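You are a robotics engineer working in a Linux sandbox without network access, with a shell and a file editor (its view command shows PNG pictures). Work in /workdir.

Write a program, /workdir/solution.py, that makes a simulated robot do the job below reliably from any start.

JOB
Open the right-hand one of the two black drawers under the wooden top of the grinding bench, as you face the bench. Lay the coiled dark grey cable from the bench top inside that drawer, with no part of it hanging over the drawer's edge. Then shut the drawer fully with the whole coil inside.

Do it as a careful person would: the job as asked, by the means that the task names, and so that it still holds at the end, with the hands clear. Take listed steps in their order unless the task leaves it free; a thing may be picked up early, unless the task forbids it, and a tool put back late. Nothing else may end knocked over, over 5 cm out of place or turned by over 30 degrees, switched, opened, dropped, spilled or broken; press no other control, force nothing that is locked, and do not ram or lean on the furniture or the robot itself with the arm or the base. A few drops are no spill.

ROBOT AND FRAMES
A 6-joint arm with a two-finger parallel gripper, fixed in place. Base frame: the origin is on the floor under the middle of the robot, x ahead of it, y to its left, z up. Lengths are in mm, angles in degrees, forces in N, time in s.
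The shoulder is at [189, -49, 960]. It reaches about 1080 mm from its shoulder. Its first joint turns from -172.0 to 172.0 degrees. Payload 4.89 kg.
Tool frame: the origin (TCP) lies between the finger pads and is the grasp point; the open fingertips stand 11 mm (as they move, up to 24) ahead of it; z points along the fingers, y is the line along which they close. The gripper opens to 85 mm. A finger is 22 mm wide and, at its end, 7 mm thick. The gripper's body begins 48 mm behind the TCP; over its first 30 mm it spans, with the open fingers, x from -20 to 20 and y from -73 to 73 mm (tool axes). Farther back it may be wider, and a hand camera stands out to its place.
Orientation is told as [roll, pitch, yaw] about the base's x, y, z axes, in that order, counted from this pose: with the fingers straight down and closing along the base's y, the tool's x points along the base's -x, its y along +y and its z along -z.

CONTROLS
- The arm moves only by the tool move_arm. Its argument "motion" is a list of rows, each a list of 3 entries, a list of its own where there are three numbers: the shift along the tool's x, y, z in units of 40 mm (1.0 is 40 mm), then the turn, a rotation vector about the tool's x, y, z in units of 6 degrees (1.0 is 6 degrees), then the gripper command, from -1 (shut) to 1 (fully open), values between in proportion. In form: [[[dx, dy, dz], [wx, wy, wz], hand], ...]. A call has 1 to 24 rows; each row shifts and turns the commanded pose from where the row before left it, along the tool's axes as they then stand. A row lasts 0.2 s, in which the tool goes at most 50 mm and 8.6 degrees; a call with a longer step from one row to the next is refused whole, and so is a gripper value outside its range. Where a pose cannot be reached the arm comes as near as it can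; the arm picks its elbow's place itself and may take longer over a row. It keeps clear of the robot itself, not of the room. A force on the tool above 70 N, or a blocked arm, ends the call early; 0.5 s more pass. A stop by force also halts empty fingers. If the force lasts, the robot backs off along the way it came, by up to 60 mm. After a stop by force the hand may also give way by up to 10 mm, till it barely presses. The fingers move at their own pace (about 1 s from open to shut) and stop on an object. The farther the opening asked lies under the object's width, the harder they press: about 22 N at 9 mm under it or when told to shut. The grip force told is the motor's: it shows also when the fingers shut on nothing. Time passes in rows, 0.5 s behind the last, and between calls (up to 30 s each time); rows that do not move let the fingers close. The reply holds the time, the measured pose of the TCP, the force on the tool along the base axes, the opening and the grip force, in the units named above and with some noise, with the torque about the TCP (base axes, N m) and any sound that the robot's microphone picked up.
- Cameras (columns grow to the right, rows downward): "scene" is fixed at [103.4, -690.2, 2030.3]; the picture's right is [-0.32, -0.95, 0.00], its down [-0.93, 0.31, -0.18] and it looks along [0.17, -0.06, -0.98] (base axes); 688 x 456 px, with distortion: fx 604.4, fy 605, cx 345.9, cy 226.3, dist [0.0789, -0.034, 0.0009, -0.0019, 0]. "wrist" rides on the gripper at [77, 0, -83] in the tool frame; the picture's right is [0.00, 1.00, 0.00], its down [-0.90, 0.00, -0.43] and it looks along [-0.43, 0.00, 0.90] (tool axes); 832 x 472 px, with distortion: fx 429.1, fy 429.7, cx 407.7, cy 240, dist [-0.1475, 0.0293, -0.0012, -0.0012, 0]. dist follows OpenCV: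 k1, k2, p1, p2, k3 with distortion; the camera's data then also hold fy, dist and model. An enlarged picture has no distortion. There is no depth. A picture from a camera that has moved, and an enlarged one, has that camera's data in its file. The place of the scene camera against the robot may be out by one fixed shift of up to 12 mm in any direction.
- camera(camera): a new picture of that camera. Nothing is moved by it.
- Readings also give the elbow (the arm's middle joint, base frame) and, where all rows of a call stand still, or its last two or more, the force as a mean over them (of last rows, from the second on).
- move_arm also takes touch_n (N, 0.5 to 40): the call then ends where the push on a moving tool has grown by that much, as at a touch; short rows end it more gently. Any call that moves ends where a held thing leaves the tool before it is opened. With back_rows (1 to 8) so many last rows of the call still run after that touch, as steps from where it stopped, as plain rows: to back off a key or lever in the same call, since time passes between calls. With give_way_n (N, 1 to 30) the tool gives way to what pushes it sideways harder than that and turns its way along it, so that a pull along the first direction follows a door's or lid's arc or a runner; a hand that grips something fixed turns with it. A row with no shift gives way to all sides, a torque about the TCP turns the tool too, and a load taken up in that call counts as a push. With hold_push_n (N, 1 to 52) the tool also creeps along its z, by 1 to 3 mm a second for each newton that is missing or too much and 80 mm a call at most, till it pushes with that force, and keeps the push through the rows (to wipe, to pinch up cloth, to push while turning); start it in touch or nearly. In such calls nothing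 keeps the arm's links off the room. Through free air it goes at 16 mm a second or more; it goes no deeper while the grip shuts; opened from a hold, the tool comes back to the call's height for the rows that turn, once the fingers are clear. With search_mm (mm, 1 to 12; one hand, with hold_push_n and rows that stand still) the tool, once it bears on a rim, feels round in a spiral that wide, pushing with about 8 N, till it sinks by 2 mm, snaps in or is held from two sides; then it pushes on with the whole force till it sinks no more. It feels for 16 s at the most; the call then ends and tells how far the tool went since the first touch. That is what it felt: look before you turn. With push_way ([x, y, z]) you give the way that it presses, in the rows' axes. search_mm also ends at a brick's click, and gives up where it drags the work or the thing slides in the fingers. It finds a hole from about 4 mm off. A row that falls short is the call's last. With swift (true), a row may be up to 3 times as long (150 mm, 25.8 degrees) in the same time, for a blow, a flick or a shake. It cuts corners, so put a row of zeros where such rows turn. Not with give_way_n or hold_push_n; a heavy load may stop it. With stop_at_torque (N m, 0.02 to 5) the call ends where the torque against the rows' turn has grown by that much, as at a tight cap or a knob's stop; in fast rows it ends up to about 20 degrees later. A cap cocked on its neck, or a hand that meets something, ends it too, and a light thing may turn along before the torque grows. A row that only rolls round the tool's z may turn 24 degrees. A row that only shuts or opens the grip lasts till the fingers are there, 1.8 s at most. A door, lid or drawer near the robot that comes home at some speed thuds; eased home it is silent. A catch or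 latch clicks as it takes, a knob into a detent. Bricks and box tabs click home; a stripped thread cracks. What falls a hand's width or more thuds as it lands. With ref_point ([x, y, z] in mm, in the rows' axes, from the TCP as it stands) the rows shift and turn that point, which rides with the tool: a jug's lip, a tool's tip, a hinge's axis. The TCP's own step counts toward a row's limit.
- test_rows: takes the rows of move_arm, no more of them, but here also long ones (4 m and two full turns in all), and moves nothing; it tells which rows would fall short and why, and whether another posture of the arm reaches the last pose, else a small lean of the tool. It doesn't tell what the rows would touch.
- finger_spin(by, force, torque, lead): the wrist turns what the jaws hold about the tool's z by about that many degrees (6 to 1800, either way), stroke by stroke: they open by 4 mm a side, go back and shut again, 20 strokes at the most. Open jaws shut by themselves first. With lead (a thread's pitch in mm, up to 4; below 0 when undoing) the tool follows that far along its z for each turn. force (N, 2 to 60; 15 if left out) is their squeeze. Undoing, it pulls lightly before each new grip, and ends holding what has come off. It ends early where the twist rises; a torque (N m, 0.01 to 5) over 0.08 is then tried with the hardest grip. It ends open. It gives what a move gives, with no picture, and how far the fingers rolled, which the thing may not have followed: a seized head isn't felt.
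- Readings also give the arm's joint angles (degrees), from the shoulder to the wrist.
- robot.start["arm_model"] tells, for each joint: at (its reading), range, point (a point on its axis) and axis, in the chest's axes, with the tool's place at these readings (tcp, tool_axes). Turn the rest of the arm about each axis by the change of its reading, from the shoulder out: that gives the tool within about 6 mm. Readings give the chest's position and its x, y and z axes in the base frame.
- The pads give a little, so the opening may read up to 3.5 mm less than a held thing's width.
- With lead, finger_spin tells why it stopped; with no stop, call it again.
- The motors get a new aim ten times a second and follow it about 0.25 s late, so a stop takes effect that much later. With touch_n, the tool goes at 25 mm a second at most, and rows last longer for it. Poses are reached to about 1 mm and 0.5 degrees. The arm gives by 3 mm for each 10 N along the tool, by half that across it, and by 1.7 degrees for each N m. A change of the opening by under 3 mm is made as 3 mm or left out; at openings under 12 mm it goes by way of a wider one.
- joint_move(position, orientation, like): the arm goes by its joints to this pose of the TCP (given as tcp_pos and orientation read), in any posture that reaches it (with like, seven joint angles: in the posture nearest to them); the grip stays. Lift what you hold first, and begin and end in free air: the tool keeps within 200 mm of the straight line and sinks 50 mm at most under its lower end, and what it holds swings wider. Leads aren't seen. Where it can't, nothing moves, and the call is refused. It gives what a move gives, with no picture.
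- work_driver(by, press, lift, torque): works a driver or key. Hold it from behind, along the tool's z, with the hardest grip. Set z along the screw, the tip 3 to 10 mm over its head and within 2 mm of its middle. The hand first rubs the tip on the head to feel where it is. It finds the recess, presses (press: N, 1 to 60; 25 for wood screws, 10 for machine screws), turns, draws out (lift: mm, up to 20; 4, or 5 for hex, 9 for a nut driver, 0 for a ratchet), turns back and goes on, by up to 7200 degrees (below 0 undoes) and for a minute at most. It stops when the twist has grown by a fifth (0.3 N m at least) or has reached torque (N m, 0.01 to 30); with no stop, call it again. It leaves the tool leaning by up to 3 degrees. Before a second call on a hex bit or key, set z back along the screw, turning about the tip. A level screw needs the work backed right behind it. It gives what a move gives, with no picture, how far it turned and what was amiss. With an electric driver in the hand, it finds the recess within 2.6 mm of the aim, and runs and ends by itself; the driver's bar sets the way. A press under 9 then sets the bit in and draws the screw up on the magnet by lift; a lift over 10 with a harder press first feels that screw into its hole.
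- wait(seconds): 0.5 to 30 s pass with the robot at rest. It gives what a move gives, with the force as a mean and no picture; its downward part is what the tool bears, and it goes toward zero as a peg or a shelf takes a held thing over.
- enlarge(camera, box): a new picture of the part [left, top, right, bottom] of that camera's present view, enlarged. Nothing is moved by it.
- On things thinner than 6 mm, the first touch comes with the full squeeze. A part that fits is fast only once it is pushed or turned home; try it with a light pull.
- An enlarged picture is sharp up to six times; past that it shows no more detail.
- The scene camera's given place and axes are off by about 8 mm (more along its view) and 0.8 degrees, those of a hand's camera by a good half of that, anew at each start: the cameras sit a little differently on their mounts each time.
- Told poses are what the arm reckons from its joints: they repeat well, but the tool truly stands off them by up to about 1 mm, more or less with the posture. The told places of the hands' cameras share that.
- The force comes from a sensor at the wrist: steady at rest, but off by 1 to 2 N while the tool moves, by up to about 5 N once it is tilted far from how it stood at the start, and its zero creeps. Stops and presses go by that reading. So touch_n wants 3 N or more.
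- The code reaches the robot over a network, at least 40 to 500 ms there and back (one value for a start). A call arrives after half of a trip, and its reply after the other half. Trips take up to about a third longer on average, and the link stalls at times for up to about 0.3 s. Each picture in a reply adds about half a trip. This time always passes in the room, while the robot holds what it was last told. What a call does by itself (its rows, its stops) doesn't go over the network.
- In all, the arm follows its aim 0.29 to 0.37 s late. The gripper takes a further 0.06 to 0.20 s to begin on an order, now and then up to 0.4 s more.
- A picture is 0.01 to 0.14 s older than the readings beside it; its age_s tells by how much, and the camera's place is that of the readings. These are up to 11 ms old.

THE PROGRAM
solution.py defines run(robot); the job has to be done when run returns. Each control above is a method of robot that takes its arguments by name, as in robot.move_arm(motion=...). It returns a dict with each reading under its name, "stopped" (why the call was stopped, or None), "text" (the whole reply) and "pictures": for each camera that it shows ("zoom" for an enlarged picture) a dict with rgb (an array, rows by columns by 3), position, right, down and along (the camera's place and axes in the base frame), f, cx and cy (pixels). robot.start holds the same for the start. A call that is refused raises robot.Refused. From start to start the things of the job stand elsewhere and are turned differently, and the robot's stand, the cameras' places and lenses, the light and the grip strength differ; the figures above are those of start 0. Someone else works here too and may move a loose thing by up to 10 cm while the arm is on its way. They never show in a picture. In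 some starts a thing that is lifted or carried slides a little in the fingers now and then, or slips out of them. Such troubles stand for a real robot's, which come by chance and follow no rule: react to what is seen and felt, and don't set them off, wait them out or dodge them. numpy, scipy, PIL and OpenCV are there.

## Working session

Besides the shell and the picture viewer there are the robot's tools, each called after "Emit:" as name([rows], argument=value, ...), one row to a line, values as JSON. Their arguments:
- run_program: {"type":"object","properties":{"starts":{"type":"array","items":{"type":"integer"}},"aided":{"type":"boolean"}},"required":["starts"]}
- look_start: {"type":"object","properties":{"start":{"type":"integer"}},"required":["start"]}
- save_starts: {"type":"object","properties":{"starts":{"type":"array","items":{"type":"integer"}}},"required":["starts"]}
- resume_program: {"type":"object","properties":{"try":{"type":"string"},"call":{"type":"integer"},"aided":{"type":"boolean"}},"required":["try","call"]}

Start 0 reads:
time_s: 0.0
tcp_pos: [-9.9, -560.5, 1117.4]
orientation: [-0.1, 0.0, 0.0]
ft_force: [0.0, 0.0, 0.0]
moment: [0.0, 0.0, 0.0]
opening: 85.3
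grasp_force: 0.0
joint angles: [-110.8, 7.7, 0.0, 85.5, 93.3, 90.0, -110.8]
elbow: [45.9, -55.9, 1380.9]
chest position: [0.0, -0.0, 960.0]
chest axes: [[1.0, -0.0002, 0.0], [0.0002, 1.0, 0.0], [0.0, 0.0, 1.0]]
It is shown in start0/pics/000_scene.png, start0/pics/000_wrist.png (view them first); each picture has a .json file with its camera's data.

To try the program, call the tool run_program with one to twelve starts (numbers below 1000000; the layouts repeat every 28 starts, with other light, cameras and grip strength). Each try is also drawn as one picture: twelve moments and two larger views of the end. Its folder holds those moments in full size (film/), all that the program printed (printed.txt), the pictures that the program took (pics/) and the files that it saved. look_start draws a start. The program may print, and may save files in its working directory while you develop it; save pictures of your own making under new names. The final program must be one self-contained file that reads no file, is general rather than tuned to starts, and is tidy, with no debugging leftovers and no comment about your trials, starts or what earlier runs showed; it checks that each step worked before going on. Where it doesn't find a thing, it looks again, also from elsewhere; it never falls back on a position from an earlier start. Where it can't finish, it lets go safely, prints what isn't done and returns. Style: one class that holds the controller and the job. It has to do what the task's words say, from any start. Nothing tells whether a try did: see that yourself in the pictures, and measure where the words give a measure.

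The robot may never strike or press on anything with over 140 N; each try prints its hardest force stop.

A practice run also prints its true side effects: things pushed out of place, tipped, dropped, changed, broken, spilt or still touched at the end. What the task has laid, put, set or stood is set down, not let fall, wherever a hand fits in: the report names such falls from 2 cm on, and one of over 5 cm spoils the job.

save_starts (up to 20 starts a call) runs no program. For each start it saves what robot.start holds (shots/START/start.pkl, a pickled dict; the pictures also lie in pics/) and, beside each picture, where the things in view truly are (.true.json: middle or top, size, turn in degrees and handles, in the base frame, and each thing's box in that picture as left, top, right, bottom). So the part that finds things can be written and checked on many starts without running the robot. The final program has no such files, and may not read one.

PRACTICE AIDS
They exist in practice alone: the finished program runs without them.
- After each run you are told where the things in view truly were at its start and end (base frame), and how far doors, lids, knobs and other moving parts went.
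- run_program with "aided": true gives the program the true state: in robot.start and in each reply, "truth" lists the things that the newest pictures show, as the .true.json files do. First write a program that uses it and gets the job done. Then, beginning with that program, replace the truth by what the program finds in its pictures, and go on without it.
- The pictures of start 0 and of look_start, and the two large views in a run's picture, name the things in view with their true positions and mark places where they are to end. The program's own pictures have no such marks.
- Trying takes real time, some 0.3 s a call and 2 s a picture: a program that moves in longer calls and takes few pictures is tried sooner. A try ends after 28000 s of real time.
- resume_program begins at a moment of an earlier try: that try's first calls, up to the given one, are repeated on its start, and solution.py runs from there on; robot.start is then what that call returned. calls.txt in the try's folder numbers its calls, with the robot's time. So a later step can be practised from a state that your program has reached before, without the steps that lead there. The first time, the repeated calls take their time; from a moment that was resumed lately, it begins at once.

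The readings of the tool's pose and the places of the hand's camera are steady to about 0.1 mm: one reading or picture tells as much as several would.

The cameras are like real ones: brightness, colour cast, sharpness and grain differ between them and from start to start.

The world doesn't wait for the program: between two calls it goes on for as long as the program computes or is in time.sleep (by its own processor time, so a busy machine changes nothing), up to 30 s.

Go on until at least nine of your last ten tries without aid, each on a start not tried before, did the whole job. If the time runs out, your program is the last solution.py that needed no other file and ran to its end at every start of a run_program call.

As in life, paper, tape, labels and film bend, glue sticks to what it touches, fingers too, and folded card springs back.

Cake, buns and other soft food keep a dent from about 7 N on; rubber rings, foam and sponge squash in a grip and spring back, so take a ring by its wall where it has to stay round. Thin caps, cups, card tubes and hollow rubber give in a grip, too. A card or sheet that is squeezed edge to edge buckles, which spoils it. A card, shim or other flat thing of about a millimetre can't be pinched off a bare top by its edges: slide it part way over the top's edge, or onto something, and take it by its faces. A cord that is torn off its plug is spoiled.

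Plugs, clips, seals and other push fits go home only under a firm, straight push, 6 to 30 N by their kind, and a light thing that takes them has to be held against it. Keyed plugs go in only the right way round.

```bash
cd /workdir; ls -laR . | head -50; cat start0/pics/*.json; nproc; free -g; python3 -V
```

```text
.:
total 16
drwxr-xr-x  4 agent agent 4096 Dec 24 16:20 .
drwxr-xr-x 22 root  root  4096 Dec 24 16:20 ..
drwxr-xr-x  2 agent agent 4096 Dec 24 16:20 pics
drwxr-xr-x  3 agent agent 4096 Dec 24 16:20 start0

./pics:
total 8
drwxr-xr-x 2 agent agent 4096 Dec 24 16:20 .
drwxr-xr-x 4 agent agent 4096 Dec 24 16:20 ..

./start0:
total 12
drwxr-xr-x 3 agent agent 4096 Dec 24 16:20 .
drwxr-xr-x 4 agent agent 4096 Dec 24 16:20 ..
drwxr-xr-x 2 agent agent 4096 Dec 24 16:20 pics

./start0/pics:
total 820
drwxr-xr-x 2 agent agent   4096 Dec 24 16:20 .
drwxr-xr-x 3 agent agent   4096 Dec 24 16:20 ..
-rw-r--r-- 1 agent agent    273 Jan  1  1970 000_scene.json
-rw-r--r-- 1 agent agent 387331 Jan  1  1970 000_scene.png
-rw-r--r-- 1 agent agent    274 Jan  1  1970 000_wrist.json
-rw-r--r-- 1 agent agent 433494 Jan  1  1970 000_wrist.png
{"position": [103.4, -690.2, 2030.3], "right": [-0.3199, -0.9474, 0.0], "down": [-0.9313, 0.3144, -0.184], "along": [0.1743, -0.0589, -0.9829], "f": 604.4, "cx": 345.9, "cy": 226.3, "fy": 605.0, "dist": [0.0789, -0.034, 0.0009, -0.0019, 0], "model": "radial", "age_s": 0.1}{"position": [-86.9, -560.4, 1200.3], "right": [0.0003, 1.0, -0.0018], "down": [0.9033, 0.0006, 0.4291], "along": [0.4291, -0.0018, -0.9033], "f": 429.1, "cx": 407.7, "cy": 240.0, "fy": 429.7, "dist": [-0.1475, 0.0293, -0.0012, -0.0012, 0], "model": "radial", "age_s": 0.09}2
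               total        used        free      shared  buff/cache   available
Mem:               3           0           3           0           0           3
Swap:              0           0           0
Python 3.13.15
```

View /workdir/start0/pics/000_scene.png

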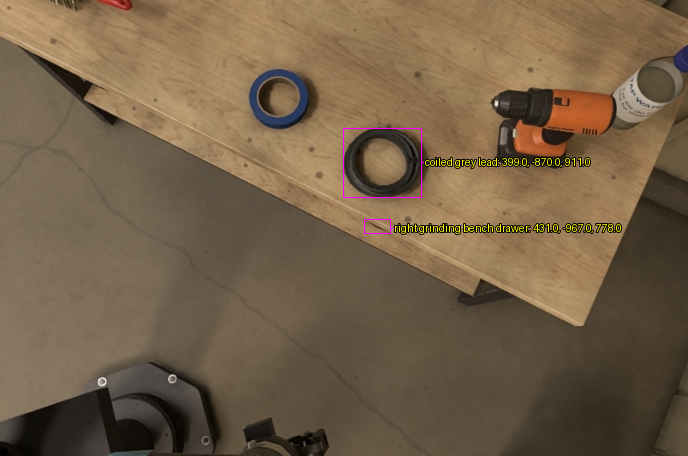

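View /workdir/start0/pics/000_wrist.png

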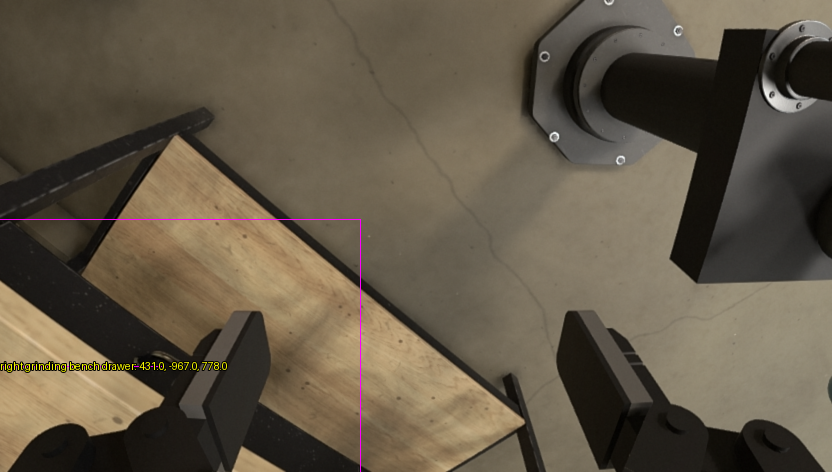

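Emit:
save_starts(starts=[0,1,2,3,4,5,6,7,8,9,10,11,12,13,14,15,16,17,18,19])

```text
shots/0: start.pkl, pics/000_scene.true.json, pics/000_wrist.true.json
shots/1: start.pkl, pics/000_scene.true.json, pics/000_wrist.true.json
shots/2: start.pkl, pics/000_scene.true.json, pics/000_wrist.true.json
shots/3: start.pkl, pics/000_scene.true.json, pics/000_wrist.true.json
shots/4: start.pkl, pics/000_scene.true.json, pics/000_wrist.true.json
shots/5: start.pkl, pics/000_scene.true.json, pics/000_wrist.true.json
shots/6: start.pkl, pics/000_scene.true.json, pics/000_wrist.true.json
shots/7: start.pkl, pics/000_scene.true.json, pics/000_wrist.true.json
shots/8: start.pkl, pics/000_scene.true.json, pics/000_wrist.true.json
shots/9: start.pkl, pics/000_scene.true.json, pics/000_wrist.true.json
shots/10: start.pkl, pics/000_scene.true.json, pics/000_wrist.true.json
shots/11: start.pkl, pics/000_scene.true.json, pics/000_wrist.true.json
shots/12: start.pkl, pics/000_scene.true.json, pics/000_wrist.true.json
shots/13: start.pkl, pics/000_scene.true.json, pics/000_wrist.true.json
shots/14: start.pkl, pics/000_scene.true.json, pics/000_wrist.true.json
shots/15: start.pkl, pics/000_scene.true.json, pics/000_wrist.true.json
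shots/16: start.pkl, pics/000_scene.true.json, pics/000_wrist.true.json
shots/17: start.pkl, pics/000_scene.true.json, pics/000_wrist.true.json
shots/18: start.pkl, pics/000_scene.true.json, pics/000_wrist.true.json
shots/19: start.pkl, pics/000_scene.true.json, pics/000_wrist.true.json
```

Emit:
look_start(start=1)

```text
time_s: 0.0
tcp_pos: [539.4, -141.0, 1154.9]
orientation: [0.0, 0.0, 0.0]
ft_force: [0.0, 0.0, 0.0]
moment: [0.0, 0.0, 0.0]
opening: 85.1
grasp_force: 0.1
joint angles: [-31.9, -1.4, 0.0, 89.6, 88.2, 90.0, -31.9]
elbow: [55.1, 11.2, 1385.1]
chest position: [0.2, -0.1, 960.1]
chest axes: [[1.0, 0.0, 0.0], [0.0, 1.0, 0.0], [0.0, 0.0, 1.0]]
pictures: runs/002_start1/pics/000_scene.png, runs/002_start1/pics/000_wrist.png
```

Emit:
save_starts(starts=[20,21,22,23,24,25,26,27,28,29,30,31,32,33,34,35,36,37,38,39])

```text
shots/20: start.pkl, pics/000_scene.true.json, pics/000_wrist.true.json
shots/21: start.pkl, pics/000_scene.true.json, pics/000_wrist.true.json
shots/22: start.pkl, pics/000_scene.true.json, pics/000_wrist.true.json
shots/23: start.pkl, pics/000_scene.true.json, pics/000_wrist.true.json
shots/24: start.pkl, pics/000_scene.true.json, pics/000_wrist.true.json
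shots/25: start.pkl, pics/000_scene.true.json, pics/000_wrist.true.json
shots/26: start.pkl, pics/000_scene.true.json, pics/000_wrist.true.json
shots/27: start.pkl, pics/000_scene.true.json, pics/000_wrist.true.json
shots/28: start.pkl, pics/000_scene.true.json, pics/000_wrist.true.json
shots/29: start.pkl, pics/000_scene.true.json, pics/000_wrist.true.json
shots/30: start.pkl, pics/000_scene.true.json, pics/000_wrist.true.json
shots/31: start.pkl, pics/000_scene.true.json, pics/000_wrist.true.json
shots/32: start.pkl, pics/000_scene.true.json, pics/000_wrist.true.json
shots/33: start.pkl, pics/000_scene.true.json, pics/000_wrist.true.json
shots/34: start.pkl, pics/000_scene.true.json, pics/000_wrist.true.json
shots/35: start.pkl, pics/000_scene.true.json, pics/000_wrist.true.json
shots/36: start.pkl, pics/000_scene.true.json, pics/000_wrist.true.json
shots/37: start.pkl, pics/000_scene.true.json, pics/000_wrist.true.json
shots/38: start.pkl, pics/000_scene.true.json, pics/000_wrist.true.json
shots/39: start.pkl, pics/000_scene.true.json, pics/000_wrist.true.json
```

```bash
cd /workdir; ls -R shots/0; cat shots/0/pics/*.true.json; echo; cat shots/1/pics/*.true.json; python3 -c "
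import pickle
d=pickle.load(open('shots/0/start.pkl','rb'))
for k,v in d.items():
    if k=='pictures':
        for c,p in v.items(): print(c,{a:(b if a!='rgb' else b.shape) for a,b in p.items()})
    else: print(k,':',v)
"; pip list 2>/dev/null
```

```text
shots/0:
pics
start.pkl

shots/0/pics:
000_scene.json
000_scene.png
000_scene.true.json
000_wrist.json
000_wrist.png
000_wrist.true.json
{"time_s": 0.0, "things": [{"name": "right grinding bench drawer", "centre": [431.0, -967.0, 778.0], "handles": [[302.0, -838.0, 798.0]], "moves": "slides", "axis": [-0.71, 0.71, 0.0], "now": 0.0, "shut_open": [0.0, 415.0], "box": [364, 219, 390, 233]}, {"name": "coiled grey lead", "centre": [399.0, -870.0, 911.0], "size": [154.0, 154.0, 28.0], "yaw": -107.0, "tilt": 0, "foot_top_z": [897.0, 925.0], "box": [343, 128, 421, 197]}]}{"time_s": 0.0, "things": [{"name": "right grinding bench drawer", "centre": [431.0, -967.0, 778.0], "handles": [[302.0, -838.0, 798.0]], "moves": "slides", "axis": [-0.71, 0.71, 0.0], "now": 0.0, "shut_open": [0.0, 415.0], "box": [-34, 219, 360, 510]}, {"name": "coiled grey lead", "centre": [399.0, -870.0, 911.0], "size": [154.0, 154.0, 28.0], "yaw": -107.0, "tilt": 0, "foot_top_z": [897.0, 925.0]}]}
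{"time_s": 0.0, "things": [{"name": "right grinding bench drawer", "centre": [829.0, 488.0, 778.0], "handles": [[829.0, 306.0, 798.0]], "moves": "slides", "axis": [0.0, -1.0, 0.0], "now": 0.0, "shut_open": [0.0, 415.0], "box": [381, 233, 416, 241]}, {"name": "coiled grey lead", "centre": [675.0, 710.0, 911.0], "size": [154.0, 154.0, 28.0], "yaw": 40.0, "tilt": 0, "foot_top_z": [897.0, 925.0], "box": [310, 100, 354, 140]}]}{"time_s": 0.0, "things": [{"name": "right grinding bench drawer", "centre": [829.0, 488.0, 778.0], "handles": [[829.0, 306.0, 798.0]], "moves": "slides", "axis": [0.0, -1.0, 0.0], "now": 0.0, "shut_open": [0.0, 415.0], "box": [683, 86, 841, 421]}, {"name": "coiled grey lead", "centre": [675.0, 710.0, 911.0], "size": [154.0, 154.0, 28.0], "yaw": 40.0, "tilt": 0, "foot_top_z": [897.0, 925.0]}]}stopped : None
text : time_s: 0.0
tcp_pos: [-9.9, -560.5, 1117.4]
orientation: [-0.1, 0.0, 0.0]
ft_force: [0.0, 0.0, 0.0]
moment: [0.0, 0.0, 0.0]
opening: 85.3
grasp_force: 0.0
joint angles: [-110.8, 7.7, 0.0, 85.5, 93.3, 90.0, -110.8]
elbow: [45.9, -55.9, 1380.9]
chest position: [0.0, -0.0, 960.0]
chest axes: [[1.0, -0.0002, 0.0], [0.0002, 1.0, 0.0], [0.0, 0.0, 1.0]]
time_s : 0.0
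tcp_pos : [-9.9, -560.5, 1117.4]
orientation : [-0.1, 0.0, 0.0]
ft_force : [0.0, 0.0, 0.0]
moment : [0.0, 0.0, 0.0]
opening : 85.3
grasp_force : 0.0
joint angles : [-110.8, 7.7, 0.0, 85.5, 93.3, 90.0, -110.8]
elbow : [45.9, -55.9, 1380.9]
chest position : [0.0, -0.0, 960.0]
chest axes : [[1.0, -0.0002, 0.0], [0.0002, 1.0, 0.0], [0.0, 0.0, 1.0]]
scene {'position': array([ 103.4, -690.2, 2030.3]), 'right': array([-0.3199, -0.9474,  0.    ]), 'down': array([-0.9313,  0.3144, -0.184 ]), 'along': array([ 0.1743, -0.0589, -0.9829]), 'f': 604.4, 'cx': 345.9, 'cy': 226.3, 'fy': 605.0, 'dist': array([ 0.0789, -0.034 ,  0.0009, -0.0019,  0.    ]), 'model': 'radial', 'age_s': 0.1, 'rgb': (456, 688, 3)}
wrist {'position': array([ -86.9, -560.4, 1200.3]), 'right': array([ 3.0e-04,  1.0e+00, -1.8e-03]), 'down': array([9.033e-01, 6.000e-04, 4.291e-01]), 'along': array([ 0.4291, -0.0018, -0.9033]), 'f': 429.1, 'cx': 407.7, 'cy': 240.0, 'fy': 429.7, 'dist': array([-0.1475,  0.0293, -0.0012, -0.0012,  0.    ]), 'model': 'radial', 'age_s': 0.09, 'rgb': (472, 832, 3)}
arm_model : {'at': [-110.84, 7.72, 0.0, 85.48, 93.26, 89.96, -110.83], 'range': [[-170.0, 170.0], [-95.0, 112.0], [0.0, 0.0], [2.0, 164.0], [-66.0, 273.0], [-170.0, 170.0], [-175.0, 175.0]], 'point': [[60.0, 0.0, 0.0], [189.0, -49.1, 0.0], [189.0, -49.1, 0.0], [46.2, -55.9, 421.1], [-93.0, -421.7, 399.2], [25.7, -466.8, 399.2], [-9.9, -560.4, 299.3]], 'axis': [[0.0, 0.0, 1.0], [0.9346, -0.3558, 0.0], [0.0, 0.0, 0.0], [0.9346, -0.3558, 0.0], [-0.9346, 0.3558, 0.0], [0.3558, 0.9346, -0.0009], [0.0003, -0.001, -1.0]], 'slides': [False, False, False, False, False, False, False], 'tcp': [-9.9, -560.5, 157.2], 'tool_axes': [[-1.0, 0.0002, -0.0003], [0.0002, 1.0, -0.001], [0.0003, -0.001, -1.0]]}
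```

```bash
cd /workdir; mkdir -p viz; cat > ov.py <<'E'
import pickle,json,numpy as np,cv2
ims=[];ws=[]
for s in range(40):
    d=pickle.load(open(f'shots/{s}/start.pkl','rb'))
    t=json.load(open(f'shots/{s}/pics/000_scene.true.json'))['things']
    dr=[x for x in t if 'drawer' in x['name']];co=[x for x in t if 'lead' in x['name']]
    dr=dr[0];co=co[0]
    ax=np.array(dr['axis']);h=np.array(dr['handles'][0]);c=np.array(co['centre'])
    rt=np.array([-ax[1],ax[0],0])
    sh=np.array(d['arm_model']['point'][1])+[0,0,d['chest position'][2]]
    print(s,len(t),'h',h,'ax',ax[:2],'coil(r,out)',np.round([(c-h)@rt,(c-h)@ax]),c[2],co['size'],co['yaw'],'base(r,out)',np.round([(np.array([60,0,0])-h)@rt,(np.array([60,0,0])-h)@ax]),'tcp',d['tcp_pos'],d['orientation'],'cam',np.round([(d['pictures']['scene']['position']-h)@rt,(d['pictures']['scene']['position']-h)@ax,d['pictures']['scene']['position'][2]]),d['chest position'][2],dr['now'])
    im=d['pictures']['scene']['rgb'][...,::-1].copy()
    cv2.putText(im,str(s),(5,25),0,1,(0,255,255),2);ims.append(im)
    im=d['pictures']['wrist']['rgb'][...,::-1].copy()
    cv2.putText(im,str(s),(5,25),0,1,(0,255,255),2);ws.append(cv2.resize(im,(624,354)))
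for k in range(0,36,9):
    cv2.imwrite(f'viz/sc{k}.png',np.vstack([np.hstack(ims[k+i*3:k+i*3+3]) for i in range(3)]))
for k in range(0,36,12):
    cv2.imwrite(f'viz/wr{k}.png',np.vstack([np.hstack(ws[k+i*3:k+i*3+3]) for i in range(4)]))
E
python3 ov.py
```

```text
0 2 h [ 302. -838.  798.] ax [-0.71  0.71] coil(r,out) [-46. -92.] 911.0 [154.0, 154.0, 28.0] -107.0 base(r,out) [-423.  767.] tcp [-9.9, -560.5, 1117.4] [-0.1, 0.0, 0.0] cam [  36.  246. 2030.] 960.0 0.0
1 2 h [829. 306. 798.] ax [ 0. -1.] coil(r,out) [-154. -404.] 911.0 [154.0, 154.0, 28.0] 40.0 base(r,out) [-769.  306.] tcp [539.4, -141.0, 1154.9] [0.0, 0.0, 0.0] cam [-252.  520. 2289.] 960.1 0.0
2 2 h [449. 549. 798.] ax [-0.71 -0.71] coil(r,out) [ -97. -276.] 911.0 [154.0, 154.0, 28.0] -170.0 base(r,out) [114. 666.] tcp [63.6, 469.6, 1182.6] [-0.1, -0.2, 0.1] cam [ 160.  399. 1982.] 960.0 0.0
3 2 h [ 706. -329.  798.] ax [-1.  0.] coil(r,out) [-138. -286.] 911.0 [154.0, 154.0, 28.0] 143.0 base(r,out) [-329.  646.] tcp [474.5, 159.5, 1184.6] [0.0, 0.0, 0.0] cam [-205.  211. 2084.] 960.0 0.0
4 2 h [229. 806. 798.] ax [ 0. -1.] coil(r,out) [-172.  -61.] 911.0 [154.0, 154.0, 28.0] -48.0 base(r,out) [-169.  806.] tcp [-231.2, 414.1, 1171.8] [-0.1, 0.0, 0.0] cam [ 517.  479. 1812.] 960.1 0.0
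5 2 h [ 171. -806.  798.] ax [0. 1.] coil(r,out) [ -49. -105.] 911.0 [154.0, 154.0, 28.0] 94.0 base(r,out) [111. 806.] tcp [331.5, -436.4, 1198.5] [0.0, 0.0, 0.0] cam [ -79.  377. 1997.] 960.1 0.0
6 2 h [129. 706. 798.] ax [ 0. -1.] coil(r,out) [ -47. -257.] 911.0 [154.0, 154.0, 28.0] 126.0 base(r,out) [-69. 706.] tcp [395.8, 397.1, 1184.8] [0.1, -0.1, -0.1] cam [-946.  578. 1898.] 959.8 0.0
7 2 h [ 266. -803.  798.] ax [-0.71  0.71] coil(r,out) [-216.  -53.] 911.0 [154.0, 154.0, 28.0] -133.0 base(r,out) [-424.  716.] tcp [267.0, -340.8, 1158.8] [0.0, -0.1, -0.1] cam [  59.  113. 2057.] 960.1 0.0
8 2 h [ 706. -229.  798.] ax [-1.  0.] coil(r,out) [ -90. -271.] 911.0 [154.0, 154.0, 28.0] -35.0 base(r,out) [-229.  646.] tcp [421.1, 173.9, 1168.5] [-0.1, -0.2, 0.0] cam [ -62.  405. 2015.] 959.9 0.0
9 2 h [ 302. -767.  798.] ax [-0.71  0.71] coil(r,out) [ -85. -125.] 911.0 [154.0, 154.0, 28.0] 14.0 base(r,out) [-373.  716.] tcp [497.8, -266.3, 1186.2] [0.0, 0.0, 0.0] cam [  39.  374. 2040.] 959.9 0.0
10 2 h [ 302. -767.  798.] ax [-0.71  0.71] coil(r,out) [-205. -225.] 911.0 [154.0, 154.0, 28.0] 35.0 base(r,out) [-373.  716.] tcp [32.5, -472.8, 1197.7] [0.0, 0.0, 0.0] cam [-220.  219. 2019.] 959.9 0.0
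11 4 h [661. 196. 798.] ax [-0.71 -0.71] coil(r,out) [ -53. -298.] 911.0 [154.0, 154.0, 28.0] -117.0 base(r,out) [-288.  566.] tcp [543.9, 259.4, 1110.5] [0.0, 0.0, 0.0] cam [ 848.  428. 1496.] 960.1 0.0
12 3 h [ 479. -449.  798.] ax [-0.71  0.71] coil(r,out) [ -53. -304.] 911.0 [154.0, 154.0, 28.0] -105.0 base(r,out) [-21. 616.] tcp [219.5, -486.3, 1172.3] [0.0, 0.0, 0.0] cam [-812.  909. 1761.] 960.0 0.0
13 2 h [ 337. -803.  798.] ax [-0.71  0.71] coil(r,out) [-163. -196.] 911.0 [154.0, 154.0, 28.0] 100.0 base(r,out) [-373.  767.] tcp [-204.9, -748.4, 1116.8] [-0.1, 0.1, 0.0] cam [  80.  198. 2035.] 959.9 0.0
14 2 h [ 266. -803.  798.] ax [-0.71  0.71] coil(r,out) [-158. -143.] 911.0 [154.0, 154.0, 28.0] 103.0 base(r,out) [-424.  716.] tcp [2.3, -474.1, 1190.9] [0.0, 0.0, 0.0] cam [ -99.   29. 2054.] 960.0 0.0
15 2 h [ 549. -378.  798.] ax [-0.71  0.71] coil(r,out) [-107. -268.] 911.0 [154.0, 154.0, 28.0] -2.0 base(r,out) [ 79. 616.] tcp [557.9, -54.8, 1165.9] [0.0, 0.0, 0.0] cam [ 130.  296. 2018.] 960.0 0.0
16 2 h [829. 606. 798.] ax [ 0. -1.] coil(r,out) [-295. -321.] 911.0 [154.0, 154.0, 28.0] 99.0 base(r,out) [-769.  606.] tcp [465.3, 270.9, 1166.0] [0.0, 0.0, -0.1] cam [ -97.  570. 2306.] 960.1 0.0
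17 2 h [379. 756. 798.] ax [ 0. -1.] coil(r,out) [-160. -126.] 911.0 [154.0, 154.0, 28.0] 30.0 base(r,out) [-319.  756.] tcp [52.0, 512.6, 1144.0] [-0.1, 0.0, -0.1] cam [ 100.   28. 2058.] 960.1 0.0
18 2 h [ 691. -520.  798.] ax [-0.71  0.71] coil(r,out) [ 58. -75.] 911.0 [154.0, 154.0, 28.0] 138.0 base(r,out) [ 79. 817.] tcp [552.7, -93.7, 1182.1] [0.0, -0.1, 0.0] cam [ 241.  543. 2294.] 960.0 0.0
19 3 h [ 302. -838.  798.] ax [-0.71  0.71] coil(r,out) [-103.  -94.] 911.0 [154.0, 154.0, 28.0] -117.0 base(r,out) [-423.  767.] tcp [181.8, -519.7, 1144.3] [0.0, 0.0, 0.0] cam [ 198.  218. 2020.] 960.0 0.0
20 2 h [590. 267. 798.] ax [-0.71 -0.71] coil(r,out) [ -31. -436.] 911.0 [154.0, 154.0, 28.0] 70.0 base(r,out) [-187.  566.] tcp [452.9, 206.5, 1189.3] [0.0, -0.2, 0.0] cam [ 249.  219. 2038.] 960.0 0.0
21 2 h [ 267. -732.  798.] ax [-0.71  0.71] coil(r,out) [-37. -67.] 911.0 [154.0, 154.0, 28.0] 115.0 base(r,out) [-373.  667.] tcp [134.0, -454.8, 1205.7] [0.0, 0.0, 0.1] cam [  44.  187. 2042.] 960.1 0.0
22 2 h [ 302. -767.  798.] ax [-0.71  0.71] coil(r,out) [-15. -59.] 911.0 [154.0, 154.0, 28.0] -59.0 base(r,out) [-373.  716.] tcp [-14.2, -473.9, 1203.4] [0.0, 0.0, 0.0] cam [-142.   10. 2049.] 960.1 0.0
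23 2 h [ 656. -179.  798.] ax [-1.  0.] coil(r,out) [ -72. -388.] 911.0 [154.0, 154.0, 28.0] 148.0 base(r,out) [-179.  596.] tcp [354.1, -444.5, 1149.3] [-0.1, 0.0, 0.1] cam [ -45.  280. 2073.] 960.1 0.0
24 2 h [ 408. -732.  798.] ax [-0.71  0.71] coil(r,out) [ -72. -172.] 911.0 [154.0, 154.0, 28.0] 89.0 base(r,out) [-273.  767.] tcp [139.3, -476.8, 1196.3] [0.0, 0.0, 0.1] cam [  78.  298. 2022.] 960.0 0.0
25 5 h [879. 456. 798.] ax [ 0. -1.] coil(r,out) [-269. -333.] 911.0 [154.0, 154.0, 28.0] -131.0 base(r,out) [-819.  456.] tcp [238.5, 415.8, 1184.7] [0.0, 0.0, 0.1] cam [-129. 1375. 2245.] 959.8 0.0
26 2 h [ 267. -803.  798.] ax [-0.71  0.71] coil(r,out) [ -68. -162.] 911.0 [154.0, 154.0, 28.0] -126.0 base(r,out) [-423.  717.] tcp [68.6, -442.1, 1112.2] [0.0, 0.0, -0.1] cam [ 212.  180. 2022.] 960.0 0.0
27 2 h [ 267. -803.  798.] ax [-0.71  0.71] coil(r,out) [-43. -46.] 911.0 [154.0, 154.0, 28.0] -51.0 base(r,out) [-423.  717.] tcp [296.4, -390.8, 1122.0] [0.0, -0.1, 0.1] cam [ 149.  384. 1978.] 960.1 0.0
28 2 h [ 302. -838.  798.] ax [-0.71  0.71] coil(r,out) [-46. -92.] 911.0 [154.0, 154.0, 28.0] -107.0 base(r,out) [-423.  767.] tcp [352.6, -364.3, 1166.9] [-0.1, 0.0, 0.0] cam [-116.  388. 2001.] 959.9 0.0
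29 7 h [829. 306. 798.] ax [ 0. -1.] coil(r,out) [-154. -404.] 911.0 [154.0, 154.0, 28.0] 40.0 base(r,out) [-769.  306.] tcp [341.3, 437.0, 1125.6] [0.0, 0.0, -0.2] cam [ -16. 1468. 2105.] 960.0 0.0
30 3 h [449. 549. 798.] ax [-0.71 -0.71] coil(r,out) [ -97. -276.] 911.0 [154.0, 154.0, 28.0] -170.0 base(r,out) [114. 666.] tcp [367.7, 422.8, 1132.5] [0.1, 0.1, 0.0] cam [-870.  408. 1498.] 959.9 0.0
31 2 h [ 706. -329.  798.] ax [-1.  0.] coil(r,out) [-138. -286.] 911.0 [154.0, 154.0, 28.0] 143.0 base(r,out) [-329.  646.] tcp [409.0, 153.0, 1178.3] [0.0, 0.0, 0.0] cam [-152.  352. 2051.] 960.1 0.0
32 2 h [229. 806. 798.] ax [ 0. -1.] coil(r,out) [-172.  -61.] 911.0 [154.0, 154.0, 28.0] -48.0 base(r,out) [-169.  806.] tcp [385.4, 385.1, 1211.4] [0.0, 0.0, -0.1] cam [ -96.  288. 2024.] 959.8 0.0
33 2 h [ 171. -806.  798.] ax [0. 1.] coil(r,out) [ -49. -105.] 911.0 [154.0, 154.0, 28.0] 94.0 base(r,out) [111. 806.] tcp [-147.9, -359.0, 1213.9] [0.0, 0.0, 0.0] cam [  48.  276. 2028.] 960.0 0.0
34 2 h [129. 706. 798.] ax [ 0. -1.] coil(r,out) [ -47. -257.] 911.0 [154.0, 154.0, 28.0] 126.0 base(r,out) [-69. 706.] tcp [169.4, 440.1, 1142.7] [0.0, 0.0, 0.0] cam [ 621.  489. 1731.] 959.9 0.0
35 2 h [ 267. -803.  798.] ax [-0.71  0.71] coil(r,out) [-215.  -52.] 911.0 [154.0, 154.0, 28.0] -133.0 base(r,out) [-423.  717.] tcp [196.3, -539.2, 1164.2] [0.0, 0.0, 0.0] cam [ 325.  460. 2298.] 959.9 0.0
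36 2 h [ 706. -229.  798.] ax [-1.  0.] coil(r,out) [ -90. -271.] 911.0 [154.0, 154.0, 28.0] -35.0 base(r,out) [-229.  646.] tcp [385.8, -366.1, 1124.9] [0.0, 0.0, 0.0] cam [  10.  330. 2015.] 960.0 0.0
37 2 h [ 302. -767.  798.] ax [-0.71  0.71] coil(r,out) [ -85. -125.] 911.0 [154.0, 154.0, 28.0] 14.0 base(r,out) [-373.  716.] tcp [429.1, -289.8, 1137.5] [0.0, 0.0, -0.1] cam [ -33.  200. 2073.] 959.9 0.0
38 2 h [ 302. -767.  798.] ax [-0.71  0.71] coil(r,out) [-205. -225.] 911.0 [154.0, 154.0, 28.0] 35.0 base(r,out) [-373.  716.] tcp [59.1, -463.1, 1177.5] [0.0, 0.0, 0.0] cam [ 118.  417. 1977.] 960.1 0.0
39 3 h [661. 196. 798.] ax [-0.71 -0.71] coil(r,out) [ -53. -298.] 911.0 [154.0, 154.0, 28.0] -117.0 base(r,out) [-288.  566.] tcp [319.8, 356.4, 1171.4] [0.1, 0.0, -0.2] cam [ -98.  322. 2020.] 959.9 0.0
```

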